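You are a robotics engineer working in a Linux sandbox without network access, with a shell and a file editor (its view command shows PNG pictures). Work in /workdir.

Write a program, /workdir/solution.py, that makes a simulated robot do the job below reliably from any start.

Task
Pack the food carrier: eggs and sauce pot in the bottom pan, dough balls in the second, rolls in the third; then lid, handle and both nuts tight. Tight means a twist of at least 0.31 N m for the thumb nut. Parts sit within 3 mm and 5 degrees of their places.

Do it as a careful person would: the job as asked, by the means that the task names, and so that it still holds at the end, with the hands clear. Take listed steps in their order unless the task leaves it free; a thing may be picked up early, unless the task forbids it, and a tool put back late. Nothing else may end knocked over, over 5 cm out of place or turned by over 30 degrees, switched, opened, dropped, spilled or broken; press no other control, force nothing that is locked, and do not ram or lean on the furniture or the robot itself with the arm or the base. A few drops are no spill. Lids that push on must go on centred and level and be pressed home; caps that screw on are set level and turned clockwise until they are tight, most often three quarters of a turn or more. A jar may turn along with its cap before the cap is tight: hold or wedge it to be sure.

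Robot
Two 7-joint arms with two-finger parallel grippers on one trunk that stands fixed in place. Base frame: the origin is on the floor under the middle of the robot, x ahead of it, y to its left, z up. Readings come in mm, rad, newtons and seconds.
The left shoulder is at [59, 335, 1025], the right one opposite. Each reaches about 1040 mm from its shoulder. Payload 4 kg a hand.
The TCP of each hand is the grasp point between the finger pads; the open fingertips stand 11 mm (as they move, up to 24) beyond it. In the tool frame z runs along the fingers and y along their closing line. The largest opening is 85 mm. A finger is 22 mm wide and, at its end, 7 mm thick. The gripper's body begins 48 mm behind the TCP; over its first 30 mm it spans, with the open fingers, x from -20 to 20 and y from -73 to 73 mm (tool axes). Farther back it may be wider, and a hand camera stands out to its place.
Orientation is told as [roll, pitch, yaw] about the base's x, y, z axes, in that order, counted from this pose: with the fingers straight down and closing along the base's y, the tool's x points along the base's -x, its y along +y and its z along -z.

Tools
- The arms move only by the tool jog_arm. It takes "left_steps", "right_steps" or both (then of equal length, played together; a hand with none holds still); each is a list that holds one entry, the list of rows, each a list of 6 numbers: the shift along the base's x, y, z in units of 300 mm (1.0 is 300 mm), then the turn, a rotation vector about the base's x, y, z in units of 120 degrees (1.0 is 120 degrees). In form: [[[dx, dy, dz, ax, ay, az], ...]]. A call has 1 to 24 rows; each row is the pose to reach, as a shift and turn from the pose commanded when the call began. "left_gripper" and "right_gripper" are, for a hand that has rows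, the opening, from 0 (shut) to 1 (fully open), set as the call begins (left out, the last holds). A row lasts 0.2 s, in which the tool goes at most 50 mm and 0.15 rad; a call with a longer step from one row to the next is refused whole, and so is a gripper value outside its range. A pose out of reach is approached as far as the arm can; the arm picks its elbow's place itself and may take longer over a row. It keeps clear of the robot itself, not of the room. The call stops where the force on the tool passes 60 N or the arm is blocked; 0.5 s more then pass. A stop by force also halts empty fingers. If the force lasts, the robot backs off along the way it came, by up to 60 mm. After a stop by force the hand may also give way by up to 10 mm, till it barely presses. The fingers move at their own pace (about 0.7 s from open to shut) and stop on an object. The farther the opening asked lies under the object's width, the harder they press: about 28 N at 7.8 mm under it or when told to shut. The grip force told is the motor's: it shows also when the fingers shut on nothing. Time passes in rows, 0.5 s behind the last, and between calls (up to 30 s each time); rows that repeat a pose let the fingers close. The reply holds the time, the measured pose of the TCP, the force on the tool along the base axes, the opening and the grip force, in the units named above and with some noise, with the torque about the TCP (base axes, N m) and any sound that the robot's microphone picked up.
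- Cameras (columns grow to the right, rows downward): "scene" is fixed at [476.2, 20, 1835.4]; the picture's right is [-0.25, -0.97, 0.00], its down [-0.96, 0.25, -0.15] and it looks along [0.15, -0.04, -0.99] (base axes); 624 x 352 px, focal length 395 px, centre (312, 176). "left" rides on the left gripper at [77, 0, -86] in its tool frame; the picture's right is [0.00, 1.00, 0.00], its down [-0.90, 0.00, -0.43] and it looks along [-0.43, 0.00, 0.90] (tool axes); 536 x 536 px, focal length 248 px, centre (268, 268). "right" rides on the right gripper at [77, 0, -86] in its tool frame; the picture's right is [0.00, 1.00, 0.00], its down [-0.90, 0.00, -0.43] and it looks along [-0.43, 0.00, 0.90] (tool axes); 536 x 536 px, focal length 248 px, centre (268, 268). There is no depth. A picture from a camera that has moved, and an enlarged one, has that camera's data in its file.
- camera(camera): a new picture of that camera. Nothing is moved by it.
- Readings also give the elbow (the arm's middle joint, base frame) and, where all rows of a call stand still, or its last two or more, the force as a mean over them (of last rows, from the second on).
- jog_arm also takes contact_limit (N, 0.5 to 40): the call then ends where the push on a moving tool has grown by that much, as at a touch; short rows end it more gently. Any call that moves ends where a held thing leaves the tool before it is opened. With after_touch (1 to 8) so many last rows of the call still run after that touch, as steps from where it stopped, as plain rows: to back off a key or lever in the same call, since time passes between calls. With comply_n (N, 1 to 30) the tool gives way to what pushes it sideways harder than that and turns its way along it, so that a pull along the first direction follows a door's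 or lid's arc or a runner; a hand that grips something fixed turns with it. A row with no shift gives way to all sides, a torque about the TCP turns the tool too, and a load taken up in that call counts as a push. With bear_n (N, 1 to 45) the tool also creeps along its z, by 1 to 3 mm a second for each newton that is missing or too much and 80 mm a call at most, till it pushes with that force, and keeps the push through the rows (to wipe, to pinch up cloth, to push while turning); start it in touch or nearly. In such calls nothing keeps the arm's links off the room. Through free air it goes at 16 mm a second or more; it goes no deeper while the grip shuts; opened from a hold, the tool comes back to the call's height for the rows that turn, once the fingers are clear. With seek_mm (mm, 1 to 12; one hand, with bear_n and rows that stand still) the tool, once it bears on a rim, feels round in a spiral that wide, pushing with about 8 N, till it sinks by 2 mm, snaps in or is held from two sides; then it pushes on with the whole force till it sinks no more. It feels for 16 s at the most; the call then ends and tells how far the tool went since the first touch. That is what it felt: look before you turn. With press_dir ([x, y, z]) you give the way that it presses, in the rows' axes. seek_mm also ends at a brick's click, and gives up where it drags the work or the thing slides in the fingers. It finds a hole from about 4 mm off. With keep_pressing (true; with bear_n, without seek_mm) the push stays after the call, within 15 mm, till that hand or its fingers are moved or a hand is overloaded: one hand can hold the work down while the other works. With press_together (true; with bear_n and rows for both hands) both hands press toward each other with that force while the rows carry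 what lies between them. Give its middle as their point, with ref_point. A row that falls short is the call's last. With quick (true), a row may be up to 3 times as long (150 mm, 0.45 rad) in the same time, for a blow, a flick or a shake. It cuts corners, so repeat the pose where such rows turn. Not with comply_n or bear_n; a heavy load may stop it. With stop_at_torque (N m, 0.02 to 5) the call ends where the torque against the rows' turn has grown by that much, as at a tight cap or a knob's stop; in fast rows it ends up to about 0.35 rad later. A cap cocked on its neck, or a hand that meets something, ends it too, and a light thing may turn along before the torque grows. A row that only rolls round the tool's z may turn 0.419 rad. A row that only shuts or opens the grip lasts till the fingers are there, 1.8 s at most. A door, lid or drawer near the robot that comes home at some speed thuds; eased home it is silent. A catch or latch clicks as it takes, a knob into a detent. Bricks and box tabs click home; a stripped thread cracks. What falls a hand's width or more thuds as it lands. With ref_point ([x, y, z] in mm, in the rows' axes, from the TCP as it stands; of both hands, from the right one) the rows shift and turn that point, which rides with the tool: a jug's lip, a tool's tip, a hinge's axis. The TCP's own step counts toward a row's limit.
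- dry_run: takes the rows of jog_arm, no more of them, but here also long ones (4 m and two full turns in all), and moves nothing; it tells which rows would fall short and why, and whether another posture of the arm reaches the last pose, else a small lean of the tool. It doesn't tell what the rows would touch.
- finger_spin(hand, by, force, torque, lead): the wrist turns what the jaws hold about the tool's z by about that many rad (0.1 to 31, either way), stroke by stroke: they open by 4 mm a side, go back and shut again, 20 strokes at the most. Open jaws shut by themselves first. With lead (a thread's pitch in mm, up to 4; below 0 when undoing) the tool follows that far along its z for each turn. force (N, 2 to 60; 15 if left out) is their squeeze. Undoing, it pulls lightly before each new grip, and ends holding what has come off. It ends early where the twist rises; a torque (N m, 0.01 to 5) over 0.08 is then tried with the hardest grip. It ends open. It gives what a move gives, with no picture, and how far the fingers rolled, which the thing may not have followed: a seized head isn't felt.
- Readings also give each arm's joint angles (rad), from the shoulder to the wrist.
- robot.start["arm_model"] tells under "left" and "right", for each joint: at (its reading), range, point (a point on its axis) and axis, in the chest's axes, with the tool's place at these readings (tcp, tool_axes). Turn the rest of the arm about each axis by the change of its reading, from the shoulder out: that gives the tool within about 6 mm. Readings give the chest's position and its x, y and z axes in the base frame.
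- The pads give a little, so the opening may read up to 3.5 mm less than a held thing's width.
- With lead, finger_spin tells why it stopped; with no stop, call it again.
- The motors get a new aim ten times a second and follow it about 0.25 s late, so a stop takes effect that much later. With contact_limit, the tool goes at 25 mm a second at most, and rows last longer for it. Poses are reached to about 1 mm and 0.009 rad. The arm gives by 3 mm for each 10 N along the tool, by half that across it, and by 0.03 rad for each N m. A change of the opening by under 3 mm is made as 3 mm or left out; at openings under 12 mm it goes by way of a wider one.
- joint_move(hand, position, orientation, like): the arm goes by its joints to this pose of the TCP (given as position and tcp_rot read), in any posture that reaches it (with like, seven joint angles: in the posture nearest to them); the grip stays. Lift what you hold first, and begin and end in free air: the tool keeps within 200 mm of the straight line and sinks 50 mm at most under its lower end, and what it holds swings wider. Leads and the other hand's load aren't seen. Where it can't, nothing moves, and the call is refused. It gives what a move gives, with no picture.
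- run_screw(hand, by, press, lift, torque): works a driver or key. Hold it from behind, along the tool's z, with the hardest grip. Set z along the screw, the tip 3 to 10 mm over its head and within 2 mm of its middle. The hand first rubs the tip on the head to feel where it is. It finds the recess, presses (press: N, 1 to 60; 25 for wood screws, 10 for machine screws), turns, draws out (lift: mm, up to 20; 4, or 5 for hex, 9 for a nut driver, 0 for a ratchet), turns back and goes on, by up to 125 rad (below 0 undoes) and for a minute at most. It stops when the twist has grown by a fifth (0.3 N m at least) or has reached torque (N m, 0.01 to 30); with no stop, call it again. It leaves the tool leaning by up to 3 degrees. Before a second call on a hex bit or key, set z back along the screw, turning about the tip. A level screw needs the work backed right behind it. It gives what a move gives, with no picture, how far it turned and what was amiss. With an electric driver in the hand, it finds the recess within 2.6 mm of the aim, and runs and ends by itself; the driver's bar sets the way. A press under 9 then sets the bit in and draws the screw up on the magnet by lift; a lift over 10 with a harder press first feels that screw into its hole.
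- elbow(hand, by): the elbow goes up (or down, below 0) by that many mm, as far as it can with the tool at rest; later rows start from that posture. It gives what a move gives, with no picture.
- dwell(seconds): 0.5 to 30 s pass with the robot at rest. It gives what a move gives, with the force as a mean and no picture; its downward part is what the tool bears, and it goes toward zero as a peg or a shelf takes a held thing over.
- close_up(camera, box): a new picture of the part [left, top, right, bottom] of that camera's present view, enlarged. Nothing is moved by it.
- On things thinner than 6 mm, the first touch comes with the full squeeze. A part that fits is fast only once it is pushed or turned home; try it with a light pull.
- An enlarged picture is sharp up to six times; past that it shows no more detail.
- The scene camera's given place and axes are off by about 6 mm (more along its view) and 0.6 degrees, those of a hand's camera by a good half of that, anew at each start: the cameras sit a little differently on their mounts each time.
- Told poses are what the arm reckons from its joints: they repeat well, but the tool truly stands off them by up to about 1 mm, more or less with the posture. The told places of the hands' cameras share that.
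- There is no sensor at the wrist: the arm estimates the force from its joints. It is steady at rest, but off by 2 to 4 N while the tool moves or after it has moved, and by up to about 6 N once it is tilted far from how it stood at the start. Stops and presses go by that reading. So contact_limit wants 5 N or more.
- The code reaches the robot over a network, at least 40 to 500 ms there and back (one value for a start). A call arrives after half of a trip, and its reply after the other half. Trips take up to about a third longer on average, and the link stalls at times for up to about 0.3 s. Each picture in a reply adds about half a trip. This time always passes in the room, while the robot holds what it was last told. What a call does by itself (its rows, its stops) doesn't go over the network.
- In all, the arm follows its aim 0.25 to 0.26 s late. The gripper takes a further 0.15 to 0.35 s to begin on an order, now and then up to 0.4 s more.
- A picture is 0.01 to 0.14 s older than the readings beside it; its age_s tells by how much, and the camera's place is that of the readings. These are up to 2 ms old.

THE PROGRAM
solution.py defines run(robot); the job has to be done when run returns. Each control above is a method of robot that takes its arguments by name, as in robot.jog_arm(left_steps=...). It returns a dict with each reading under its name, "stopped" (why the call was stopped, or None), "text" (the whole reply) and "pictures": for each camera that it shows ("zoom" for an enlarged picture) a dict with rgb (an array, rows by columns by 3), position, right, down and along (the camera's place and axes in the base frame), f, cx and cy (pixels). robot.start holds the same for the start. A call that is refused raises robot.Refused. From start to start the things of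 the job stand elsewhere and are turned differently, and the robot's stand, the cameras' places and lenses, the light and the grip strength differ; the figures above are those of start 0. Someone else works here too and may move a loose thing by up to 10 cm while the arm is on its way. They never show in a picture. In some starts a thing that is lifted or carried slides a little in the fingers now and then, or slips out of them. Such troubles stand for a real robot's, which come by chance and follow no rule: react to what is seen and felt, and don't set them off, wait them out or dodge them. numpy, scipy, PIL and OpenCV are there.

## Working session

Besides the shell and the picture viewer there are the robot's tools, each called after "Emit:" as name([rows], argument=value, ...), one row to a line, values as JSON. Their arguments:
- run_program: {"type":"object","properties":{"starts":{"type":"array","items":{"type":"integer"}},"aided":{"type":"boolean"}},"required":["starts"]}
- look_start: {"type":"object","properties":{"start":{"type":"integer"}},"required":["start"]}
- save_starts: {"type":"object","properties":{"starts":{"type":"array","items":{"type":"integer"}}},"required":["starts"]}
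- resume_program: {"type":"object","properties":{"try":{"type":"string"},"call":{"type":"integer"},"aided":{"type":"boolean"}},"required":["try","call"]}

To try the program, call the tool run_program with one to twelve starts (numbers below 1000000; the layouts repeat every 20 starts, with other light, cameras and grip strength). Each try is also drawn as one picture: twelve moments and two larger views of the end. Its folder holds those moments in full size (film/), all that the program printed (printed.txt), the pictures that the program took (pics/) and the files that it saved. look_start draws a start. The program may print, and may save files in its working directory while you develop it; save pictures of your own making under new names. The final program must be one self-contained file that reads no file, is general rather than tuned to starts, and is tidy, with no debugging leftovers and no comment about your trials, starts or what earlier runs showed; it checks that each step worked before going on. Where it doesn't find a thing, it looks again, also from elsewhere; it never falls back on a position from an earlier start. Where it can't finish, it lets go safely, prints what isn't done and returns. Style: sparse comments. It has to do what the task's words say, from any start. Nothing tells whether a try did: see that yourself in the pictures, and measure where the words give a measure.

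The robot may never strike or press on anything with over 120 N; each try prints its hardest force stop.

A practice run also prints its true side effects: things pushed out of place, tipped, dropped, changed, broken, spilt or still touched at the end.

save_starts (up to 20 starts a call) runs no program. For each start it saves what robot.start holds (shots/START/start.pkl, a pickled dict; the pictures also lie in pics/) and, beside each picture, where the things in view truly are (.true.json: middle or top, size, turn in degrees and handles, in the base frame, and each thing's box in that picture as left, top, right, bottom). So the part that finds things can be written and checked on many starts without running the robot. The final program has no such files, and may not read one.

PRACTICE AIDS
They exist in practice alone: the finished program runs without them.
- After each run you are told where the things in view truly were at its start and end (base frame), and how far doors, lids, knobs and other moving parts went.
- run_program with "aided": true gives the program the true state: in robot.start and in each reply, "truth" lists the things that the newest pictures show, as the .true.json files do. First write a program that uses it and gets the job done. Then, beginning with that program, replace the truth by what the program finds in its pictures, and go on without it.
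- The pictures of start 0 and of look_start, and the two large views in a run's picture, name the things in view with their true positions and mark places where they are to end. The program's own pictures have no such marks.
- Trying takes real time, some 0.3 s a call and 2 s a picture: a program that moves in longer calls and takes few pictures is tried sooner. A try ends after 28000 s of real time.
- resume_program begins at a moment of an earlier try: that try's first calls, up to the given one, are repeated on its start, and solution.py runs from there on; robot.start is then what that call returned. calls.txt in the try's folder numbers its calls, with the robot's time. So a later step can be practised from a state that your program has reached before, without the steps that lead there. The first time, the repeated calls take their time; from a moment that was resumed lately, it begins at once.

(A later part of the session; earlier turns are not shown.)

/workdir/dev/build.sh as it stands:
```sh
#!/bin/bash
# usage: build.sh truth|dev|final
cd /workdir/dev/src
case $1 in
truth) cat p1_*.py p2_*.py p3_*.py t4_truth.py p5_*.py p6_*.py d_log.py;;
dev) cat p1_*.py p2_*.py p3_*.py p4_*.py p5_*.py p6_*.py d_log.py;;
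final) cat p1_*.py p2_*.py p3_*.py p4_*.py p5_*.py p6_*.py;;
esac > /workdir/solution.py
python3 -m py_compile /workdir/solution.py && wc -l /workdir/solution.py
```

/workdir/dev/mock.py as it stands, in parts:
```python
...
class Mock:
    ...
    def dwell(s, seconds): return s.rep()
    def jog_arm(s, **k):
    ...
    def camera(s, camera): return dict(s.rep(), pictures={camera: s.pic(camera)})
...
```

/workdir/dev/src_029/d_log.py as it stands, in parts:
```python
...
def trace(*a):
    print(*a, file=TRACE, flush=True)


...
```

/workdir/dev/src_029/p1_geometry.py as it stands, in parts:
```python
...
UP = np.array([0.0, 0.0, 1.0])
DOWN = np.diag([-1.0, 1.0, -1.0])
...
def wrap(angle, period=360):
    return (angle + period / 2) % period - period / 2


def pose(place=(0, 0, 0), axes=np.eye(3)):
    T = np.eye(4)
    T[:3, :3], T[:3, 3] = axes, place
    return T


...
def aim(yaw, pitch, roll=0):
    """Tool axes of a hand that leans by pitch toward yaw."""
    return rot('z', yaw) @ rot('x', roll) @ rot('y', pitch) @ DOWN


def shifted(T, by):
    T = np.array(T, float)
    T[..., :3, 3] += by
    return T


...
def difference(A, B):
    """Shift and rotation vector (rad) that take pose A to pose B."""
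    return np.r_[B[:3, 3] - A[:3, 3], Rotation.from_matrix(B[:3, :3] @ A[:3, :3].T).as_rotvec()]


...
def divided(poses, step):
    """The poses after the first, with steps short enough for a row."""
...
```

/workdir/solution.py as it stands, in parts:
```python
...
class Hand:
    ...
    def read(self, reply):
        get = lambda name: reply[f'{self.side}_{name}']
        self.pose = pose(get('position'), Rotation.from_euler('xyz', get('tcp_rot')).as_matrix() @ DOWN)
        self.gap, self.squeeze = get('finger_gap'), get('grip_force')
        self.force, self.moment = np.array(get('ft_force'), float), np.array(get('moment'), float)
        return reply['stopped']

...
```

```bash
cd /workdir && sed -n '600,622p' runs/027_start203/trace.txt | cut -c1-260; sed -n '608,618p' runs/027_start203/calls.txt | cut -c1-200; cat runs/027_start203/printed.txt
```

```text
599 977.8 jog l tighten/_logged_stroke/stroke/swing 11 p [786.5, 124.9, 955.4] [  0.1  30.2 147.9] F [0.3, -1.3, 0.4] M [0.09, -0.12, 0.07] gap 29.5 25.5 q [0.0, 0.9, -0.5, 1.0, 0.3, 0.8, 0.2] STOP stopped in row 8 (left hand): the torque grew by the amount as
600 979.2 jog l tighten/_logged_stroke/stroke/swing 4 p [788.4, 127.2, 955.6] [ -0.1  30.2 125.8] F [-0.2, -3.0, 2.8] M [0.54, 0.18, -0.11] gap 29.3 26.0 q [-0.1, 1.0, -0.7, 0.8, 0.2, 1.0, 0.7]  
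601 None close_up left tighten/_logged_stroke/stroke/see_nut/look
602 982.8 jog r tighten/_logged_stroke/stroke/swing 11 p [784.7, -45.0, 956.2] [  0.1  29.8 178. ] F [0.3, -2.6, 0.8] M [0.29, -0.05, 0.14] gap 28.3 25.3 q [0.5, 0.9, 0.2, 0.9, 0.1, 0.9, -0.5] STOP stopped in row 10 (right hand): the torque grew by the amount 
603 984.2 jog r tighten/_logged_stroke/stroke/swing 4 p [783.5, -42.1, 956.5] [  0.3  29.7 161.6] F [-2.0, -2.7, 1.3] M [0.66, 0.05, 0.45] gap 30.0 26.2 q [0.6, 1.0, 0.3, 0.6, 0.1, 1.1, -0.8]  
604 None close_up right tighten/_logged_stroke/stroke/see_nut/look
605 986.3 jog r tighten/_logged_stroke/stroke/take_nut/set_gap 1 p [783.8, -42.1, 956.7] [  0.2  29.7 161.3] F [-0.1, -2.6, 1.1] M [0.58, 0.19, 0.19] gap 37.9 0.0 q [0.6, 1.0, 0.3, 0.6, 0.1, 1.2, -0.8]  
606 989.2 jog r tighten/_logged_stroke/stroke/take_nut 11 p [789.5, -53.1, 955.2] [   0.1   30.1 -123.9] F [-0.1, -1.4, -0.1] M [0.2, 0.15, -0.09] gap 37.9 0.0 q [0.1, 1.0, -0.4, 0.7, -0.0, 1.0, 0.7]  
607 990.6 jog r tighten/_logged_stroke/stroke/take_nut/set_gap 1 p [788.8, -52.8, 955.5] [  -0.1   30.1 -124. ] F [-4.1, -1.6, 0.9] M [0.13, 0.12, -0.08] gap 28.8 25.9 q [0.1, 1.0, -0.4, 0.7, -0.0, 1.1, 0.7]  
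608 991.6 jog l tighten/_logged_stroke/stroke/take_nut/set_gap 1 p [788.3, 127.3, 955.7] [ -0.3  30.2 125.7] F [0.3, -1.5, 2.7] M [0.38, 0.31, 0.0] gap 38.4 0.1 q [-0.1, 1.0, -0.7, 0.8, 0.2, 1.0, 0.7]  
609 994.4 jog l tighten/_logged_stroke/stroke/take_nut 11 p [785.4, 116.4, 955.1] [   0.2   29.9 -159.6] F [-0.6, 0.2, 0.6] M [-0.03, 0.04, -0.11] gap 37.9 0.0 q [0.5, 0.9, 0.1, 0.9, 0.3, 1.0, -0.9]  
610 995.7 jog l tighten/_logged_stroke/stroke/take_nut/set_gap 1 p [784.7, 117.3, 956.1] [   0.2   29.9 -159.5] F [0.3, 1.6, 1.5] M [-0.09, 0.35, -0.15] gap 28.8 26.0 q [0.5, 0.9, 0.1, 0.9, 0.3, 1.0, -0.9]  
611 997.1 jog l tighten/_logged_stroke/stroke/swing 11 p [785.4, 120.2, 956.0] [   0.    30.3 -176.5] F [0.1, 0.7, 3.2] M [0.12, 0.31, -0.09] gap 30.0 25.8 q [0.4, 0.8, -0.0, 1.0, 0.3, 0.8, -0.6] STOP stopped in row 3 (left hand): the torque grew by the amount
612 999.5 jog l tighten/_logged_stroke/stroke/swing 9 p [788.7, 127.2, 956.1] [  0.1  30.4 125.7] F [-1.2, -3.1, 2.5] M [0.44, 0.05, 0.12] gap 29.3 26.0 q [-0.1, 1.0, -0.6, 0.8, 0.2, 1.0, 0.7]  
613 None close_up left tighten/_logged_stroke/stroke/see_nut/look
614 1001.1 jog l tighten/_logged_stroke/take_nut/set_gap 1 p [789.0, 127.7, 956.2] [  0.   30.4 125.6] F [0.1, -2.6, 2.3] M [0.47, 0.2, -0.02] gap 38.4 0.0 q [-0.1, 1.0, -0.6, 0.8, 0.2, 1.0, 0.7]  
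615 1003.9 jog l tighten/_logged_stroke/take_nut 11 p [785.5, 116.3, 955.8] [   0.4   29.8 -158.6] F [1.9, -1.0, 1.4] M [0.09, 0.48, 0.09] gap 37.9 0.0 q [0.5, 0.9, 0.1, 0.9, 0.3, 1.0, -0.9]  
616 1005.2 jog l tighten/_logged_stroke/take_nut/set_gap 1 p [785.0, 117.4, 955.7] [   0.2   29.8 -158.5] F [-1.6, -0.3, 1.3] M [0.17, 0.21, 0.09] gap 28.8 25.8 q [0.5, 0.9, 0.2, 0.9, 0.3, 1.0, -0.9]  
617 1007.2 jog l tighten/_logged_stroke/swing 7 p [786.5, 123.6, 955.5] [  0.3  30.1 157.1] F [-1.3, -2.1, 2.0] M [0.36, -0.15, 0.7] gap 28.3 25.5 q [0.1, 0.8, -0.3, 1.1, 0.2, 0.8, 0.0]  
618 None close_up left tighten/_logged_stroke/see_nut/look
619 1008.8 jog l tighten/_logged_stroke/take_nut/set_gap 1 p [786.6, 123.7, 955.5] [  0.3  30.  156.4] F [-1.3, -2.2, 0.3] M [0.22, 0.01, 0.14] gap 37.9 0.0 q [0.1, 0.8, -0.3, 1.1, 0.2, 0.8, 0.0]  
620 1011.6 jog l tighten/_logged_stroke/take_nut 11 p [787.3, 126.2, 955.6] [ -0.2  29.9 140.4] F [-0.5, -0.3, 2.0] M [0.16, 0.19, -0.02] gap 37.9 0.0 q [-0.0, 0.9, -0.5, 1.0, 0.2, 0.9, 0.4]  
621 1012.8 jog l tighten/_logged_stroke/take_nut/set_gap 1 p [786.9, 125.8, 955.8] [ -0.1  29.9 140.4] F [-0.6, -1.4, 2.7] M [0.39, 0.11, 0.22] gap 30.0 25.6 q [-0.0, 0.9, -0.5, 1.0, 0.2, 0.9, 0.4]  
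608 991.6 s jog_arm
609 994.4 s jog_arm
610 995.7 s jog_arm
611 997.1 s jog_arm
612 999.5 s jog_arm
613 999.7 s close_up
614 1001.1 s jog_arm
615 1003.9 s jog_arm
616 1005.2 s jog_arm
617 1007.2 s jog_arm
618 1007.3 s close_up
rolls: the roll slipped out [call 222]; trying again
left .................fffSS [(0.5, None)] turned -0.6 grip 25.6
right ..f.f..ff...f..f..ffSS [(0.5, 12), (0.7, None)] turned -1.4 grip 25.6
The carrier is packed.
calls 647 time 1053.7 cpu 45
```

```bash
cd /workdir && cat dev/src/p1_geometry.py > tmp/probe.py && cat >> tmp/probe.py <<'EOF'
np.set_printoptions(suppress=True, linewidth=220, precision=2)
S = {}
def rd(r):
    for s in ('left','right'):
        if s+'_position' in r:
            S[s] = pose(r[s+'_position'], Rotation.from_euler('xyz', r[s+'_tcp_rot']).as_matrix() @ DOWN)
    return r
SC = np.repeat([300, np.radians(120)], 3)
def go(robot, side, *path, step=20, **kw):
    todo = divided([S[side], *path], step)
    while todo:
        rows = [difference(S[side], T)/SC for T in todo[:24]]
        todo = todo[24:]
        r = rd(robot.jog_arm(**{side+'_steps': [np.array(rows).tolist()]}, **kw))
        if r['stopped']: print('STOP', r['stopped'])
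    return r
def nuts(robot, side='left'):
    r = robot.camera(camera=side)
    T = r['truth']; T = T if isinstance(T, list) else T['things']
    return [(t['name'], t['centre'], t.get('yaw')) for t in T if 'nut' in t['name'] or 'bottom' in t['name']]
def run(robot):
    r = rd(robot.dwell(seconds=0.5))
    print(nuts(robot))
    rows = [[-105/300*k/22,0,0,0,0,0] for k in range(1,23)]
    r = rd(robot.jog_arm(left_steps=[rows], right_steps=[rows]))
    print(r['stopped'])
    N = nuts(robot); print(N)
    n = max([t for t in N if 'nut' in t[0]], key=lambda t: t[1][1])
    rd(robot.jog_arm(left_steps=[[[0]*6]], left_gripper=44/85))
    go(robot, 'left', S['left'] @ pose(-50*UP))
    yaw = 180 + wrap(n[2]-180+ 90, 30) + 60
    place = np.array([n[1][0], n[1][1], 937+7.5+22])
    yaw = 90 + wrap(n[2]-90, 30)+60
    T = pose(place, aim(yaw, 0))
    go(robot, 'left', shifted(T, 45*UP))
    N = nuts(robot); print(N)
    go(robot, 'left', T, step=5, contact_limit=6)
    r = rd(robot.jog_arm(left_steps=[[[0]*6]], left_gripper=0))
    print('gap', r['left_finger_gap'], r['left_grip_force'], r['left_position'])
    for tq in (0.2, 0.31, 0.36, 0.42, 0.5, 0.6, 0.8):
        r = rd(robot.finger_spin(hand='left', by=0.5, force=60, torque=tq, lead=1.25))
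        print(tq, r['stopped'], '|', [l for l in r['text'].split('\n') if not any(l.startswith(k) for k in ('left_','right_','time','chest'))])
        print(nuts(robot))
EOF
cp tmp/probe.py solution.py
```

```text
(no output)
```

Emit:
resume_program(try="027_start203", call=613, aided=true)

```text
start 203: the program ran to its end; ended at 1043 s after 24 calls; force stops 0; side effects: carrier nut is still touched; picture: runs/030_start203/film.png
truly, at the start (base frame, mm): stacking pan middle [629.0, 305.0, 757.0], turned -90.0 degrees; stacking pan middle [799.0, 305.0, 757.0], turned -90.0 degrees; boiled egg middle [594.0, -113.0, 748.0], turned -88.0 degrees; boiled egg middle [594.0, -198.0, 748.0], turned -88.0 degrees; sauce pot middle [594.0, -280.0, 747.0], turned -90.0 degrees; dough ball middle [678.0, -107.0, 745.0], turned -84.0 degrees; dough ball middle [678.0, -182.0, 745.0], turned -84.0 degrees; dough ball middle [678.0, -257.0, 745.0], turned -84.0 degrees; knotted roll middle [674.0, -345.0, 748.0], turned -90.0 degrees; knotted roll middle [764.0, -345.0, 748.0], turned -90.0 degrees; carrier lid middle [804.0, -175.0, 742.0], turned -90.0 degrees; carrier handle middle [744.0, 450.0, 763.0], turned 0.0 degrees; thumb nut middle [614.0, 140.0, 736.0], turned -90.0 degrees; thumb nut middle [614.0, 75.0, 736.0], turned -90.0 degrees; carrier parts board middle [714.0, 40.0, 725.0], turned -90.0 degrees; bottom pan middle [789.0, 40.0, 839.0], turned -90.0 degrees
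truly, at the end (base frame, mm): stacking pan middle [751.0, 10.0, 871.0], turned -138.0 degrees; stacking pan middle [750.0, 10.0, 818.0], turned -137.0 degrees; carrier lid middle [752.0, 10.0, 908.0], turned -121.0 degrees; carrier handle middle [752.0, 11.0, 938.0], turned -138.0 degrees; thumb nut middle [812.0, 66.0, 937.0], turned -125.0 degrees; thumb nut middle [690.0, -45.0, 937.0], turned -102.0 degrees; bottom pan middle [751.0, 11.0, 839.0], turned -138.0 degrees; carrier parts board middle [715.0, 40.0, 725.0], turned -90.0 degrees; food carrier leaflet middle [1015.0, 24.0, 853.0], turned -84.0 degrees
[('thumb nut', [794.0, 121.0, 937.0], -85.0), ('thumb nut', [794.0, -45.0, 937.0], -109.0), ('bottom pan', [794.0, 38.0, 839.0], -90.0)]
None
[('thumb nut', [697.0, 121.0, 948.0], -79.0), ('thumb nut', [696.0, -45.0, 948.0], -103.0), ('bottom pan', [738.0, 38.0, 859.0], -90.0)]
[('thumb nut', [706.0, 122.0, 948.0], -81.0), ('thumb nut', [698.0, -44.0, 948.0], -106.0), ('bottom pan', [740.0, 37.0, 858.0], -93.0)]
gap 28.8 25.7 [697.7, 124.8, 966.8]
0.2 the twist at the wrist rose to the torque asked for | ['fingers rolled: 0.0', 'strokes: 2', 'stopped: the twist at the wrist rose to the torque asked for']
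[('thumb nut', [726.0, 121.0, 949.0], -87.0), ('thumb nut', [700.0, -43.0, 949.0], -110.0), ('bottom pan', [746.0, 33.0, 856.0], -99.0)]
0.31 the jaws are shut, and hold nothing | ['fingers rolled: 0.0', 'strokes: 0', 'stopped: the jaws are shut, and hold nothing']
[('thumb nut', [731.0, 120.0, 949.0], -89.0), ('thumb nut', [700.0, -43.0, 949.0], -110.0), ('bottom pan', [747.0, 32.0, 856.0], -101.0)]
0.36 the jaws are shut, and hold nothing | ['fingers rolled: 0.0', 'strokes: 0', 'stopped: the jaws are shut, and hold nothing']
[('thumb nut', [735.0, 119.0, 949.0], -90.0), ('thumb nut', [700.0, -43.0, 949.0], -110.0), ('bottom pan', [748.0, 31.0, 856.0], -102.0)]
0.42 the jaws are shut, and hold nothing | ['fingers rolled: 0.0', 'strokes: 0', 'stopped: the jaws are shut, and hold nothing']
[('thumb nut', [741.0, 117.0, 949.0], -92.0), ('thumb nut', [701.0, -44.0, 949.0], -111.0), ('bottom pan', [749.0, 30.0, 855.0], -104.0)]
0.5 the jaws are shut, and hold nothing | ['fingers rolled: 0.0', 'strokes: 0', 'stopped: the jaws are shut, and hold nothing']
[('thumb nut', [747.0, 116.0, 948.0], -94.0), ('thumb nut', [701.0, -44.0, 949.0], -112.0), ('bottom pan', [751.0, 28.0, 854.0], -106.0)]
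0.6 the jaws are shut, and hold nothing | ['fingers rolled: 0.0', 'strokes: 0', 'stopped: the jaws are shut, and hold nothing']
[('thumb nut', [756.0, 112.0, 948.0], -97.0), ('thumb nut', [701.0, -45.0, 948.0], -112.0), ('bottom pan', [753.0, 25.0, 854.0], -109.0)]
0.8 the jaws are shut, and hold nothing | ['fingers rolled: 0.0', 'strokes: 0', 'stopped: the jaws are shut, and hold nothing']
[('thumb nut', [812.0, 66.0, 937.0], -125.0), ('thumb nut', [690.0, -45.0, 937.0], -102.0), ('bottom pan', [751.0, 11.0, 839.0], -138.0)]
```

```bash
cd /workdir && python3 - <<'EOF'
s=open('tmp/probe.py').read()
s=s.replace("rows = [[-105/300*k/22,0,0,0,0,0] for k in range(1,23)]","rows = [[0,0,z/300,0,0,0] for z in (4,8,12)]+[[-110/300*k/15,0,12/300,0,0,0] for k in range(1,16)]+[[-110/300,0,z/300,0,0,0] for z in (12,8,4,0,-1,-1)]")
open('tmp/probe.py','w').write(s)
EOF
cp tmp/probe.py solution.py
```

```text
(no output)
```

Emit:
resume_program(try="027_start203", call=613, aided=true)

```text
start 203: the program ran to its end; ended at 1064 s after 24 calls; force stops 0; side effects: carrier nut is still touched; picture: runs/031_start203/film.png
truly, at the start (base frame, mm): stacking pan middle [629.0, 305.0, 757.0], turned -90.0 degrees; stacking pan middle [799.0, 305.0, 757.0], turned -90.0 degrees; boiled egg middle [594.0, -113.0, 748.0], turned -88.0 degrees; boiled egg middle [594.0, -198.0, 748.0], turned -88.0 degrees; sauce pot middle [594.0, -280.0, 747.0], turned -90.0 degrees; dough ball middle [678.0, -107.0, 745.0], turned -84.0 degrees; dough ball middle [678.0, -182.0, 745.0], turned -84.0 degrees; dough ball middle [678.0, -257.0, 745.0], turned -84.0 degrees; knotted roll middle [674.0, -345.0, 748.0], turned -90.0 degrees; knotted roll middle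 [764.0, -345.0, 748.0], turned -90.0 degrees; carrier lid middle [804.0, -175.0, 742.0], turned -90.0 degrees; carrier handle middle [744.0, 450.0, 763.0], turned 0.0 degrees; thumb nut middle [614.0, 140.0, 736.0], turned -90.0 degrees; thumb nut middle [614.0, 75.0, 736.0], turned -90.0 degrees; carrier parts board middle [714.0, 40.0, 725.0], turned -90.0 degrees; bottom pan middle [789.0, 40.0, 839.0], turned -90.0 degrees
truly, at the end (base frame, mm): stacking pan middle [685.0, 37.0, 871.0], turned -91.0 degrees; stacking pan middle [685.0, 36.0, 818.0], turned -91.0 degrees; carrier lid middle [686.0, 38.0, 908.0], turned -75.0 degrees; carrier handle middle [685.0, 38.0, 937.0], turned -91.0 degrees; thumb nut middle [686.0, 120.0, 937.0], turned -85.0 degrees; thumb nut middle [683.0, -46.0, 937.0], turned -108.0 degrees; bottom pan middle [685.0, 37.0, 839.0], turned -91.0 degrees; carrier parts board middle [715.0, 40.0, 725.0], turned -90.0 degrees; food carrier leaflet middle [1015.0, 24.0, 853.0], turned -84.0 degrees
[('thumb nut', [794.0, 121.0, 937.0], -85.0), ('thumb nut', [794.0, -45.0, 937.0], -109.0), ('bottom pan', [794.0, 38.0, 839.0], -90.0)]
None
[('thumb nut', [685.0, 121.0, 937.0], -85.0), ('thumb nut', [685.0, -45.0, 937.0], -109.0), ('bottom pan', [685.0, 38.0, 839.0], -90.0)]
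[('thumb nut', [686.0, 120.0, 937.0], -85.0), ('thumb nut', [685.0, -46.0, 937.0], -109.0), ('bottom pan', [686.0, 37.0, 839.0], -90.0)]
gap 7.7 26.1 [685.6, 120.2, 968.4]
0.2 None | ['fingers rolled: 0.506', 'strokes: 1']
[('thumb nut', [686.0, 120.0, 937.0], -85.0), ('thumb nut', [684.0, -46.0, 937.0], -109.0), ('bottom pan', [685.0, 37.0, 839.0], -91.0)]
0.31 None | ['fingers rolled: 0.506', 'strokes: 1']
[('thumb nut', [686.0, 120.0, 937.0], -85.0), ('thumb nut', [684.0, -46.0, 937.0], -109.0), ('bottom pan', [685.0, 37.0, 839.0], -91.0)]
0.36 None | ['fingers rolled: 0.506', 'strokes: 1']
[('thumb nut', [686.0, 120.0, 937.0], -85.0), ('thumb nut', [684.0, -46.0, 937.0], -108.0), ('bottom pan', [685.0, 37.0, 839.0], -91.0)]
0.42 None | ['fingers rolled: 0.506', 'strokes: 1']
[('thumb nut', [686.0, 120.0, 937.0], -85.0), ('thumb nut', [684.0, -46.0, 937.0], -108.0), ('bottom pan', [685.0, 37.0, 839.0], -91.0)]
0.5 None | ['fingers rolled: 0.506', 'strokes: 1']
[('thumb nut', [686.0, 120.0, 937.0], -85.0), ('thumb nut', [684.0, -46.0, 937.0], -108.0), ('bottom pan', [685.0, 37.0, 839.0], -91.0)]
0.6 None | ['fingers rolled: 0.506', 'strokes: 1']
[('thumb nut', [686.0, 120.0, 937.0], -85.0), ('thumb nut', [684.0, -46.0, 937.0], -108.0), ('bottom pan', [685.0, 37.0, 839.0], -91.0)]
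0.8 None | ['fingers rolled: 0.506', 'strokes: 1']
[('thumb nut', [686.0, 120.0, 937.0], -85.0), ('thumb nut', [683.0, -46.0, 937.0], -108.0), ('bottom pan', [685.0, 37.0, 839.0], -91.0)]
```

```bash
cd /workdir && sed -i 's/937+7.5+22/955.5/' tmp/probe.py && cp tmp/probe.py solution.py
```

```text
(no output)
```

Emit:
resume_program(try="027_start203", call=613, aided=true)

```text
start 203: the program ran to its end; ended at 1087 s after 24 calls; force stops 0; side effects: carrier nut is still touched; picture: runs/032_start203/film.png
truly, at the start (base frame, mm): stacking pan middle [629.0, 305.0, 757.0], turned -90.0 degrees; stacking pan middle [799.0, 305.0, 757.0], turned -90.0 degrees; boiled egg middle [594.0, -113.0, 748.0], turned -88.0 degrees; boiled egg middle [594.0, -198.0, 748.0], turned -88.0 degrees; sauce pot middle [594.0, -280.0, 747.0], turned -90.0 degrees; dough ball middle [678.0, -107.0, 745.0], turned -84.0 degrees; dough ball middle [678.0, -182.0, 745.0], turned -84.0 degrees; dough ball middle [678.0, -257.0, 745.0], turned -84.0 degrees; knotted roll middle [674.0, -345.0, 748.0], turned -90.0 degrees; knotted roll middle [764.0, -345.0, 748.0], turned -90.0 degrees; carrier lid middle [804.0, -175.0, 742.0], turned -90.0 degrees; carrier handle middle [744.0, 450.0, 763.0], turned 0.0 degrees; thumb nut middle [614.0, 140.0, 736.0], turned -90.0 degrees; thumb nut middle [614.0, 75.0, 736.0], turned -90.0 degrees; carrier parts board middle [714.0, 40.0, 725.0], turned -90.0 degrees; bottom pan middle [789.0, 40.0, 839.0], turned -90.0 degrees
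truly, at the end (base frame, mm): stacking pan middle [685.0, 37.0, 871.0], turned -91.0 degrees; stacking pan middle [685.0, 36.0, 818.0], turned -91.0 degrees; carrier lid middle [686.0, 38.0, 908.0], turned -75.0 degrees; carrier handle middle [685.0, 38.0, 937.0], turned -91.0 degrees; thumb nut middle [686.0, 120.0, 937.0], turned -89.0 degrees; thumb nut middle [683.0, -46.0, 937.0], turned -105.0 degrees; bottom pan middle [685.0, 37.0, 839.0], turned -91.0 degrees; carrier parts board middle [715.0, 40.0, 725.0], turned -90.0 degrees; food carrier leaflet middle [1015.0, 24.0, 853.0], turned -84.0 degrees
[('thumb nut', [794.0, 121.0, 937.0], -85.0), ('thumb nut', [794.0, -45.0, 937.0], -109.0), ('bottom pan', [794.0, 38.0, 839.0], -90.0)]
None
[('thumb nut', [685.0, 121.0, 937.0], -85.0), ('thumb nut', [685.0, -45.0, 937.0], -109.0), ('bottom pan', [685.0, 38.0, 839.0], -90.0)]
[('thumb nut', [686.0, 120.0, 937.0], -85.0), ('thumb nut', [685.0, -46.0, 937.0], -109.0), ('bottom pan', [686.0, 37.0, 839.0], -90.0)]
gap 28.8 25.6 [685.1, 120.3, 955.2]
0.2 the twist at the wrist rose to the torque asked for | ['fingers rolled: 0.0', 'strokes: 2', 'stopped: the twist at the wrist rose to the torque asked for']
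[('thumb nut', [686.0, 120.0, 937.0], -85.0), ('thumb nut', [684.0, -46.0, 937.0], -108.0), ('bottom pan', [685.0, 37.0, 839.0], -91.0)]
0.31 the twist at the wrist rose to the torque asked for | ['fingers rolled: 0.017', 'strokes: 2', 'stopped: the twist at the wrist rose to the torque asked for']
[('thumb nut', [686.0, 120.0, 937.0], -86.0), ('thumb nut', [684.0, -46.0, 937.0], -108.0), ('bottom pan', [685.0, 37.0, 839.0], -91.0)]
0.36 the twist at the wrist rose to the torque asked for | ['fingers rolled: 0.017', 'strokes: 2', 'stopped: the twist at the wrist rose to the torque asked for']
[('thumb nut', [686.0, 120.0, 937.0], -86.0), ('thumb nut', [684.0, -46.0, 937.0], -107.0), ('bottom pan', [685.0, 37.0, 839.0], -91.0)]
0.42 None | ['fingers rolled: 0.506', 'strokes: 1']
[('thumb nut', [686.0, 120.0, 937.0], -86.0), ('thumb nut', [683.0, -46.0, 937.0], -107.0), ('bottom pan', [685.0, 37.0, 839.0], -91.0)]
0.5 the twist at the wrist rose to the torque asked for | ['fingers rolled: 0.175', 'strokes: 2', 'stopped: the twist at the wrist rose to the torque asked for']
[('thumb nut', [686.0, 120.0, 937.0], -88.0), ('thumb nut', [683.0, -46.0, 937.0], -106.0), ('bottom pan', [685.0, 37.0, 839.0], -91.0)]
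0.6 None | ['fingers rolled: 0.506', 'strokes: 1']
[('thumb nut', [686.0, 120.0, 937.0], -89.0), ('thumb nut', [683.0, -46.0, 937.0], -105.0), ('bottom pan', [685.0, 37.0, 839.0], -91.0)]
0.8 None | ['fingers rolled: 0.506', 'strokes: 1']
[('thumb nut', [686.0, 120.0, 937.0], -89.0), ('thumb nut', [683.0, -46.0, 937.0], -105.0), ('bottom pan', [685.0, 37.0, 839.0], -91.0)]
```

```bash
cd /workdir && dev/build.sh dev
```

```text
1712 /workdir/solution.py
```

Emit:
run_program(starts=[33,204,205,206,207,208,209,210], aided=true)

```text
start 33: the program ran to its end; ended at 1027 s after 620 calls; force stops 0; side effects: none; picture: runs/033_start33/film.png
truly, at the start (base frame, mm): stacking pan middle [629.0, 305.0, 757.0], turned -90.0 degrees; stacking pan middle [799.0, 305.0, 757.0], turned -90.0 degrees; boiled egg middle [594.0, -113.0, 748.0], turned -88.0 degrees; boiled egg middle [594.0, -198.0, 748.0], turned -88.0 degrees; sauce pot middle [594.0, -280.0, 747.0], turned -90.0 degrees; dough ball middle [678.0, -107.0, 745.0], turned -84.0 degrees; dough ball middle [678.0, -182.0, 745.0], turned -84.0 degrees; dough ball middle [678.0, -257.0, 745.0], turned -84.0 degrees; knotted roll middle [674.0, -345.0, 748.0], turned -90.0 degrees; knotted roll middle [764.0, -345.0, 748.0], turned -90.0 degrees; carrier lid middle [804.0, -175.0, 742.0], turned -90.0 degrees; carrier handle middle [744.0, 450.0, 763.0], turned 0.0 degrees; thumb nut middle [614.0, 140.0, 736.0], turned -90.0 degrees; thumb nut middle [614.0, 75.0, 736.0], turned -90.0 degrees; carrier parts board middle [714.0, 40.0, 725.0], turned -90.0 degrees; bottom pan middle [789.0, 40.0, 839.0], turned -90.0 degrees
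truly, at the end (base frame, mm): stacking pan middle [789.0, 38.0, 871.0], turned -91.0 degrees; stacking pan middle [789.0, 38.0, 818.0], turned -91.0 degrees; carrier lid middle [789.0, 39.0, 908.0], turned -78.0 degrees; carrier handle middle [788.0, 39.0, 937.0], turned -91.0 degrees; thumb nut middle [790.0, 122.0, 937.0], turned -102.0 degrees; thumb nut middle [787.0, -44.0, 937.0], turned -106.0 degrees; carrier parts board middle [714.0, 40.0, 725.0], turned -90.0 degrees; bottom pan middle [788.0, 39.0, 839.0], turned -91.0 degrees
The carrier is packed.
calls 620 time 1026.8 cpu 51

start 204: the program ran to its end; ended at 1040 s after 593 calls; force stops 0; side effects: none; picture: runs/033_start204/film.png
truly, at the start (base frame, mm): stacking pan middle [629.0, 305.0, 757.0], turned -90.0 degrees; stacking pan middle [799.0, 305.0, 757.0], turned -90.0 degrees; boiled egg middle [594.0, -113.0, 748.0], turned -88.0 degrees; boiled egg middle [594.0, -198.0, 748.0], turned -88.0 degrees; sauce pot middle [594.0, -280.0, 747.0], turned -90.0 degrees; dough ball middle [678.0, -107.0, 745.0], turned -84.0 degrees; dough ball middle [678.0, -182.0, 745.0], turned -84.0 degrees; dough ball middle [678.0, -257.0, 745.0], turned -84.0 degrees; knotted roll middle [674.0, -345.0, 748.0], turned -90.0 degrees; knotted roll middle [764.0, -345.0, 748.0], turned -90.0 degrees; carrier lid middle [804.0, -175.0, 742.0], turned -90.0 degrees; carrier handle middle [744.0, 450.0, 763.0], turned 0.0 degrees; thumb nut middle [614.0, 140.0, 736.0], turned -90.0 degrees; thumb nut middle [614.0, 75.0, 736.0], turned -90.0 degrees; carrier parts board middle [714.0, 40.0, 725.0], turned -90.0 degrees
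truly, at the end (base frame, mm): stacking pan middle [790.0, 39.0, 871.0], turned -91.0 degrees; stacking pan middle [789.0, 39.0, 818.0], turned -91.0 degrees; carrier lid middle [791.0, 40.0, 908.0], turned -76.0 degrees; carrier handle middle [789.0, 41.0, 937.0], turned -91.0 degrees; thumb nut middle [790.0, 123.0, 937.0], turned -107.0 degrees; thumb nut middle [788.0, -43.0, 937.0], turned 177.0 degrees; carrier parts board middle [714.0, 40.0, 725.0], turned -90.0 degrees; bottom pan middle [789.0, 40.0, 839.0], turned -91.0 degrees
The carrier is packed.
calls 593 time 1040.2 cpu 48

start 205: the program ran to its end; ended at 1131 s after 683 calls; force stops 0; side effects: none; picture: runs/033_start205/film.png
truly, at the start (base frame, mm): stacking pan middle [629.0, 305.0, 757.0], turned -90.0 degrees; stacking pan middle [799.0, 305.0, 757.0], turned -90.0 degrees; boiled egg middle [594.0, -113.0, 748.0], turned -88.0 degrees; boiled egg middle [594.0, -198.0, 748.0], turned -88.0 degrees; sauce pot middle [594.0, -280.0, 747.0], turned -90.0 degrees; dough ball middle [678.0, -107.0, 745.0], turned -84.0 degrees; dough ball middle [678.0, -182.0, 745.0], turned -84.0 degrees; dough ball middle [678.0, -257.0, 745.0], turned -84.0 degrees; knotted roll middle [674.0, -345.0, 748.0], turned -90.0 degrees; knotted roll middle [764.0, -345.0, 748.0], turned -90.0 degrees; carrier lid middle [804.0, -175.0, 742.0], turned -90.0 degrees; carrier handle middle [744.0, 450.0, 763.0], turned 0.0 degrees; thumb nut middle [614.0, 140.0, 736.0], turned -90.0 degrees; thumb nut middle [614.0, 75.0, 736.0], turned -90.0 degrees; carrier parts board middle [714.0, 40.0, 725.0], turned -90.0 degrees; bottom pan middle [789.0, 40.0, 839.0], turned -90.0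 degrees
truly, at the end (base frame, mm): stacking pan middle [789.0, 38.0, 871.0], turned -91.0 degrees; stacking pan middle [789.0, 38.0, 818.0], turned -91.0 degrees; carrier lid middle [790.0, 38.0, 908.0], turned -76.0 degrees; carrier handle middle [788.0, 39.0, 937.0], turned -91.0 degrees; thumb nut middle [791.0, 122.0, 937.0], turned -104.0 degrees; thumb nut middle [787.0, -44.0, 937.0], turned -138.0 degrees; carrier parts board middle [714.0, 40.0, 725.0], turned -90.0 degrees; bottom pan middle [789.0, 39.0, 839.0], turned -91.0 degrees
The carrier is packed.
calls 683 time 1131.3 cpu 57

start 206: the program ran to its end; ended at 1057 s after 600 calls; force stops 0; side effects: none; picture: runs/033_start206/film.png
truly, at the start (base frame, mm): stacking pan middle [629.0, 305.0, 757.0], turned -90.0 degrees; stacking pan middle [799.0, 305.0, 757.0], turned -90.0 degrees; boiled egg middle [594.0, -113.0, 748.0], turned -88.0 degrees; boiled egg middle [594.0, -198.0, 748.0], turned -88.0 degrees; sauce pot middle [594.0, -280.0, 747.0], turned -90.0 degrees; dough ball middle [678.0, -107.0, 745.0], turned -84.0 degrees; dough ball middle [678.0, -182.0, 745.0], turned -84.0 degrees; dough ball middle [678.0, -257.0, 745.0], turned -84.0 degrees; knotted roll middle [674.0, -345.0, 748.0], turned -90.0 degrees; knotted roll middle [764.0, -345.0, 748.0], turned -90.0 degrees; carrier lid middle [804.0, -175.0, 742.0], turned -90.0 degrees; carrier handle middle [744.0, 450.0, 763.0], turned 0.0 degrees; thumb nut middle [614.0, 140.0, 736.0], turned -90.0 degrees; thumb nut middle [614.0, 75.0, 736.0], turned -90.0 degrees; carrier parts board middle [714.0, 40.0, 725.0], turned -90.0 degrees
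truly, at the end (base frame, mm): stacking pan middle [790.0, 40.0, 871.0], turned -90.0 degrees; stacking pan middle [790.0, 39.0, 818.0], turned -90.0 degrees; carrier lid middle [790.0, 40.0, 908.0], turned -78.0 degrees; carrier handle middle [789.0, 40.0, 937.0], turned -91.0 degrees; thumb nut middle [790.0, 122.0, 937.0], turned -87.0 degrees; thumb nut middle [789.0, -44.0, 937.0], turned -113.0 degrees; carrier parts board middle [714.0, 40.0, 725.0], turned -90.0 degrees; bottom pan middle [790.0, 39.0, 839.0], turned -90.0 degrees
The carrier is packed.
calls 600 time 1057.3 cpu 50

start 207: the program ran to its end; ended at 1177 s after 613 calls; force stops 0; side effects: carrier ball broken; picture: runs/033_start207/film.png
truly, at the start (base frame, mm): stacking pan middle [629.0, 305.0, 757.0], turned -90.0 degrees; stacking pan middle [799.0, 305.0, 757.0], turned -90.0 degrees; boiled egg middle [594.0, -113.0, 748.0], turned -88.0 degrees; boiled egg middle [594.0, -198.0, 748.0], turned -88.0 degrees; sauce pot middle [594.0, -280.0, 747.0], turned -90.0 degrees; dough ball middle [678.0, -107.0, 745.0], turned -84.0 degrees; dough ball middle [678.0, -182.0, 745.0], turned -84.0 degrees; dough ball middle [678.0, -257.0, 745.0], turned -84.0 degrees; knotted roll middle [674.0, -345.0, 748.0], turned -90.0 degrees; knotted roll middle [764.0, -345.0, 748.0], turned -90.0 degrees; carrier lid middle [804.0, -175.0, 742.0], turned -90.0 degrees; carrier handle middle [744.0, 450.0, 763.0], turned 0.0 degrees; thumb nut middle [614.0, 140.0, 736.0], turned -90.0 degrees; thumb nut middle [614.0, 75.0, 736.0], turned -90.0 degrees; carrier parts board middle [714.0, 40.0, 725.0], turned -90.0 degrees; bottom pan middle [789.0, 40.0, 839.0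], turned -90.0 degrees
truly, at the end (base frame, mm): stacking pan middle [790.0, 40.0, 871.0], turned -90.0 degrees; stacking pan middle [790.0, 39.0, 818.0], turned -90.0 degrees; carrier lid middle [790.0, 39.0, 908.0], turned -73.0 degrees; carrier handle middle [789.0, 39.0, 937.0], turned -91.0 degrees; thumb nut middle [790.0, 122.0, 937.0], turned -90.0 degrees; thumb nut middle [789.0, -44.0, 937.0], turned -154.0 degrees; carrier parts board middle [714.0, 40.0, 725.0], turned -90.0 degrees; bottom pan middle [789.0, 39.0, 839.0], turned -90.0 degrees
The carrier is packed.
calls 613 time 1176.5 cpu 50

start 208: the program ran to its end; ended at 978 s after 622 calls; force stops 0; side effects: none; picture: runs/033_start208/film.png
truly, at the start (base frame, mm): stacking pan middle [629.0, 305.0, 757.0], turned -90.0 degrees; stacking pan middle [799.0, 305.0, 757.0], turned -90.0 degrees; boiled egg middle [594.0, -113.0, 748.0], turned -88.0 degrees; boiled egg middle [594.0, -198.0, 748.0], turned -88.0 degrees; sauce pot middle [594.0, -280.0, 747.0], turned -90.0 degrees; dough ball middle [678.0, -107.0, 745.0], turned -84.0 degrees; dough ball middle [678.0, -182.0, 745.0], turned -84.0 degrees; dough ball middle [678.0, -257.0, 745.0], turned -84.0 degrees; knotted roll middle [674.0, -345.0, 748.0], turned -90.0 degrees; knotted roll middle [764.0, -345.0, 748.0], turned -90.0 degrees; carrier lid middle [804.0, -175.0, 742.0], turned -90.0 degrees; carrier handle middle [744.0, 450.0, 763.0], turned 0.0 degrees; thumb nut middle [614.0, 140.0, 736.0], turned -90.0 degrees; thumb nut middle [614.0, 75.0, 736.0], turned -90.0 degrees
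truly, at the end (base frame, mm): stacking pan middle [790.0, 40.0, 871.0], turned -90.0 degrees; stacking pan middle [789.0, 39.0, 818.0], turned -90.0 degrees; carrier lid middle [791.0, 40.0, 908.0], turned -76.0 degrees; carrier handle middle [789.0, 40.0, 937.0], turned -90.0 degrees; thumb nut middle [790.0, 123.0, 937.0], turned -86.0 degrees; thumb nut middle [788.0, -43.0, 937.0], turned -112.0 degrees; carrier parts board middle [714.0, 40.0, 725.0], turned -90.0 degrees; bottom pan middle [789.0, 40.0, 839.0], turned -91.0 degrees
The carrier is packed.
calls 622 time 978.4 cpu 51

start 209: the program ran to its end; ended at 1072 s after 605 calls; force stops 0; side effects: none; picture: runs/033_start209/film.png
truly, at the start (base frame, mm): stacking pan middle [629.0, 305.0, 757.0], turned -90.0 degrees; stacking pan middle [799.0, 305.0, 757.0], turned -90.0 degrees; boiled egg middle [594.0, -113.0, 748.0], turned -88.0 degrees; boiled egg middle [594.0, -198.0, 748.0], turned -88.0 degrees; sauce pot middle [594.0, -280.0, 747.0], turned -90.0 degrees; dough ball middle [678.0, -107.0, 745.0], turned -84.0 degrees; dough ball middle [678.0, -182.0, 745.0], turned -84.0 degrees; dough ball middle [678.0, -257.0, 745.0], turned -84.0 degrees; knotted roll middle [674.0, -345.0, 748.0], turned -90.0 degrees; knotted roll middle [764.0, -345.0, 748.0], turned -90.0 degrees; carrier lid middle [804.0, -175.0, 742.0], turned -90.0 degrees; carrier handle middle [744.0, 450.0, 763.0], turned 0.0 degrees; thumb nut middle [614.0, 140.0, 736.0], turned -90.0 degrees; thumb nut middle [614.0, 75.0, 736.0], turned -90.0 degrees; carrier parts board middle [714.0, 40.0, 725.0], turned -90.0 degrees; bottom pan middle [789.0, 40.0, 839.0], turned -90.0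 degrees
truly, at the end (base frame, mm): stacking pan middle [789.0, 39.0, 871.0], turned -90.0 degrees; stacking pan middle [789.0, 39.0, 818.0], turned -90.0 degrees; carrier lid middle [790.0, 40.0, 908.0], turned -75.0 degrees; carrier handle middle [789.0, 39.0, 937.0], turned -91.0 degrees; thumb nut middle [789.0, 122.0, 937.0], turned -105.0 degrees; thumb nut middle [788.0, -44.0, 937.0], turned -111.0 degrees; carrier parts board middle [714.0, 40.0, 725.0], turned -90.0 degrees; bottom pan middle [789.0, 39.0, 839.0], turned -90.0 degrees
The carrier is packed.
calls 605 time 1072.2 cpu 49

start 210: the program ran to its end; ended at 1257 s after 615 calls; force stops 0; side effects: none; picture: runs/033_start210/film.png
truly, at the start (base frame, mm): stacking pan middle [629.0, 305.0, 757.0], turned -90.0 degrees; stacking pan middle [799.0, 305.0, 757.0], turned -90.0 degrees; boiled egg middle [594.0, -113.0, 748.0], turned -88.0 degrees; boiled egg middle [594.0, -198.0, 748.0], turned -88.0 degrees; sauce pot middle [594.0, -280.0, 747.0], turned -90.0 degrees; dough ball middle [678.0, -107.0, 745.0], turned -84.0 degrees; dough ball middle [678.0, -182.0, 745.0], turned -84.0 degrees; dough ball middle [678.0, -257.0, 745.0], turned -84.0 degrees; knotted roll middle [674.0, -345.0, 748.0], turned -90.0 degrees; knotted roll middle [764.0, -345.0, 748.0], turned -90.0 degrees; carrier lid middle [804.0, -175.0, 742.0], turned -90.0 degrees; carrier handle middle [744.0, 450.0, 763.0], turned 0.0 degrees; thumb nut middle [614.0, 140.0, 736.0], turned -90.0 degrees; thumb nut middle [614.0, 75.0, 736.0], turned -90.0 degrees; carrier parts board middle [714.0, 40.0, 725.0], turned -90.0 degrees; bottom pan middle [789.0, 40.0, 839.0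], turned -90.0 degrees
truly, at the end (base frame, mm): stacking pan middle [789.0, 40.0, 871.0], turned -90.0 degrees; stacking pan middle [789.0, 39.0, 818.0], turned -91.0 degrees; carrier lid middle [790.0, 40.0, 908.0], turned -74.0 degrees; carrier handle middle [790.0, 40.0, 937.0], turned -91.0 degrees; thumb nut middle [790.0, 122.0, 937.0], turned -87.0 degrees; thumb nut middle [788.0, -44.0, 937.0], turned -113.0 degrees; carrier parts board middle [714.0, 40.0, 725.0], turned -90.0 degrees; bottom pan middle [789.0, 39.0, 839.0], turned -91.0 degrees
The carrier is packed.
calls 615 time 1256.7 cpu 50
```

```bash
cd /workdir && cat dev/tr.py | head -30; grep -n "pinch" runs/033_start207/trace.txt | awk '{print $1,$2,$5}' | cut -d: -f2 | tr '\n' ';' | cut -c1-600; echo; ls runs/033_start207
```

```text
import sys,pickle,re,numpy as np
# tr.py run from to [kinds]: trace with truth
d=sys.argv[1]; a,b=int(sys.argv[2]),int(sys.argv[3]); kinds=sys.argv[4].split(',') if len(sys.argv)>4 else []
L={e['n']:e for e in pickle.load(open(f'/workdir/runs/{d}/log.pkl','rb'))}
for l in open(f'/workdir/runs/{d}/trace.txt'):
    m=re.match(r'(\d+) ',l)
    if not m:
        if a<=n<=b: print(l.rstrip())
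        continue
    n=int(m.group(1))
    if a<=n<=b:
        l=re.sub(r' q \[.*?\]','',l.rstrip()); l=re.sub(r' M \[.*?\]','',l) if 'M' not in kinds else l
        l=re.sub(r'\s+',' ',l).replace('stopped in row','row').replace('; the commanded pose is now the measured one','').replace(', ',' ')
        if n in L and L[n]['truth']:
            S={(t['name'][-4:],*map(int,t['centre']),int(t['yaw']),t['tilt']) for t in L[n]['truth'] if any(k in t['name'] for k in kinds)}
            l+=' '+' '.join('%s(%d %d %d y%d t%d)'%s for s in sorted(S))
        print(l[:260])
101 205.2 pack/pick/take/pinch/set_gap;102 206.6 pack/pick/take/pinch;103 208.1 pack/pick/take/pinch;120 236.2 pack/pick/take/pinch/set_gap;121 237.7 pack/pick/take/pinch;122 239.2 pack/pick/take/pinch;139 269.7 pack/pick/take/pinch/set_gap;140 271.1 pack/pick/take/pinch;141 272.6 pack/pick/take/pinch;143 275.7 pack/pick/take/pinch/set_gap;144 277.1 pack/pick/take/pinch;145 278.5 pack/pick/take/pinch;195 367.0 pack/pick/take/pinch/set_gap;196 368.5 pack/pick/take/pinch;197 369.9 pack/pick/take/pinch;228 426.1 pack/pick/take/pinch/set_gap;229 427.6 pack/pick/take/pinch;230 429.1 pack/pick/take/

calls.txt
film
film.png
log.pkl
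pics
printed.txt
solution.py
trace.txt
```

```bash
cd /workdir && python3 - <<'EOF'
import re
L=open('runs/033_start207/trace.txt').read().split('\n')
a=[i for i,l in enumerate(L) if 'stack_pan' in l]
# between the first pan and the second
gaps=[(a[i],a[i+1]) for i in range(len(a)-1) if a[i+1]-a[i]>5]
i,j=gaps[0]
for l in L[i:j]:
    l=re.sub(r' q \[.*?\]','',l); l=re.sub(r' M \[.*?\]','',l); l=re.sub(r'\] \[.*?\] F','] F',l)
    if 'None' in l: l=' '.join(l.split()[:1]+l.split()[2:4])
    print(l.replace('pack/','')[:150])
EOF
```

```text
93 camera left
94 192.4 jog l make_way/travel 10 p [540.2, 268.6, 1009.9] F [-2.2, -2.2, 0.2] gap 23.9 0.0  
95 197.4 jog r pick/travel 10 p [674.2, -107.5, 833.1] F [0.6, 0.0, -0.8] gap 64.0 0.1  
96 camera right
97 199.8 jog r pick/travel 4 p [675.0, -106.7, 796.7] F [0.8, 1.4, 0.0] gap 64.0 0.2  
98 camera right
99 201.3 jog r pick 1 p [676.2, -107.1, 797.0] F [0.3, 1.4, 0.1] gap 64.0 0.0  
100 203.6 jog r pick/lower 7 p [675.8, -107.0, 763.5] F [0.8, 0.0, 2.0] gap 64.0 0.0  
101 205.2 jog r pick/take/pinch/set_gap 1 p [675.9, -107.3, 764.1] F [0.5, 0.1, 2.5] gap 40.1 2.8  
102 206.6 jog r pick/take/pinch 3 p [676.0, -107.2, 764.2] F [0.5, 0.1, 2.5] gap 39.5 2.0  
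103 208.1 jog r pick/take/pinch 3 p [676.0, -107.2, 764.2] F [0.6, 0.1, 2.5] gap 40.1 2.2  
104 209.6 jog r pick/rise 3 p [676.3, -107.1, 793.8] F [0.4, 0.1, -2.3] gap 39.5 2.3  
105 212.9 jog r travel 12 p [754.3, 22.6, 896.7] F [0.4, 0.4, -0.6] gap 39.5 1.8  
106 camera right
107 214.8 jog r travel 2 p [753.8, 23.9, 895.1] F [0.6, 0.2, -0.7] gap 39.5 1.7  
108 218.0 jog r lower 12 p [754.3, 23.8, 835.8] F [-0.8, 1.9, 1.1] gap 39.5 2.0  
109 219.3 jog r let_go/set_gap 1 p [754.2, 23.9, 836.1] F [-0.8, 1.9, 1.2] gap 47.7 0.1  
110 221.4 jog r rise 6 p [753.9, 24.0, 896.4] F [0.2, 0.8, -1.2] gap 47.7 0.1  
111 223.4 jog r look_into_pan/view_from_above/travel 4 p [733.8, 11.6, 911.5] F [1.1, 2.6, -0.7] gap 47.7 0.0  
112 camera right
113 close_up right
114 228.4 jog r pick/travel 8 p [670.9, -183.1, 834.5] F [1.1, 2.4, 0.3] gap 64.4 0.0  
115 camera right
116 230.8 jog r pick/travel 4 p [671.4, -181.3, 796.8] F [0.0, 0.8, -0.1] gap 64.4 0.0  
117 camera right
118 232.4 jog r pick 1 p [671.4, -181.3, 796.9] F [0.1, 0.8, -0.1] gap 64.4 0.0  
119 234.7 jog r pick/lower 7 p [672.1, -180.8, 762.7] F [1.7, 0.6, 1.9] gap 64.4 0.1  
120 236.2 jog r pick/take/pinch/set_gap 1 p [671.8, -181.0, 762.5] F [1.4, 0.3, 2.2] gap 40.5 1.8  
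121 237.7 jog r pick/take/pinch 3 p [671.8, -180.9, 762.5] F [1.4, 0.4, 2.2] gap 40.5 1.8  
122 239.2 jog r pick/take/pinch 3 p [671.8, -180.9, 762.5] F [1.5, 0.5, 2.3] gap 40.5 1.4  
123 240.7 jog r pick/rise 3 p [671.8, -181.2, 792.8] F [-0.3, 1.2, -0.6] gap 40.5 1.8  
124 245.4 jog r travel 18 p [788.8, 68.7, 895.4] F [-0.2, 2.8, -2.3] gap 40.5 1.9  
125 camera right
126 247.3 jog r travel 2 p [788.7, 68.8, 895.2] F [-0.6, 2.6, -2.0] gap 40.5 2.0  
127 250.6 jog r lower 12 p [789.3, 68.9, 834.7] F [0.0, 2.7, 0.3] gap 40.5 1.4  
128 251.8 jog r let_go/set_gap 1 p [789.1, 69.1, 835.0] F [0.1, 2.8, 0.6] gap 46.7 0.0  
129 254.0 jog r rise 6 p [788.5, 69.2, 895.7] F [0.1, 1.8, -1.7] gap 46.7 0.0  
130 256.3 jog r look_into_pan/view_from_above/travel 7 p [733.6, 12.5, 911.9] F [0.7, 1.5, -0.5] gap 46.7 0.0  
131 camera right
132 close_up right
133 261.1 jog r pick/travel 10 p [672.1, -256.5, 833.7] F [1.1, 1.1, -0.1] gap 64.0 0.1  
134 camera right
135 263.4 jog r pick/travel 4 p [671.5, -256.1, 798.0] F [1.4, 1.2, -0.2] gap 64.0 0.1  
136 camera right
137 265.0 jog r pick 1 p [671.3, -256.1, 796.8] F [1.2, 1.1, 0.3] gap 64.0 0.2  
138 267.3 jog r pick/lower 7 p [671.3, -256.4, 763.2] F [1.5, 0.8, 1.6] gap 64.0 0.1  
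139 269.7 jog r pick/take/pinch/set_gap 1 p [671.5, -255.8, 762.9] F [1.6, 0.1, 1.5] gap 40.1 0.1 STOP stopped in row 1 (right hand): the held thing l
140 271.1 jog r pick/take/pinch 3 p [671.6, -255.8, 762.9] F [1.6, 0.1, 1.5] gap 40.1 0.5  
141 272.6 jog r pick/take/pinch 3 p [671.6, -255.9, 762.9] F [1.5, 0.1, 1.5] gap 40.1 0.5  
142 274.0 jog r pick/take/set_gap 1 p [671.6, -255.8, 762.9] F [1.6, 0.1, 1.6] gap 64.0 0.0  
143 275.7 jog r pick/take/pinch/set_gap 1 p [671.5, -255.9, 763.0] F [1.2, 0.1, 1.9] gap 38.4 1.5  
144 277.1 jog r pick/take/pinch 3 p [671.5, -255.9, 763.0] F [1.3, 0.1, 1.9] gap 38.4 1.0  
145 278.5 jog r pick/take/pinch 3 p [671.5, -255.9, 763.0] F [1.3, 0.2, 2.0] gap 38.4 1.4  
146 280.0 jog r pick/rise 3 p [671.5, -255.4, 792.7] F [0.7, 0.3, -0.7] gap 38.4 1.7  
147 286.5 jog r travel 24 p [800.9, 17.8, 895.9] F [1.3, 1.3, 0.7] gap 38.4 1.5  
148 camera right
149 288.4 jog r travel 2 p [801.7, 17.2, 895.1] F [1.4, 1.6, 0.3] gap 38.4 1.1  
150 291.6 jog r lower 12 p [801.7, 18.0, 834.7] F [2.2, 1.0, 0.8] gap 38.4 1.0  
151 293.1 jog r let_go/set_gap 1 p [801.8, 17.8, 835.1] F [2.2, 1.0, 1.1] gap 47.1 0.1  
152 295.2 jog r rise 6 p [801.7, 16.8, 895.9] F [1.8, 1.7, -1.6] gap 47.1 0.1  
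153 298.4 jog r look_into_pan/view_from_above/travel 10 p [733.6, 12.0, 911.2] F [0.7, 2.3, 0.6] gap 47.1 0.0  
154 camera right
155 close_up right
```

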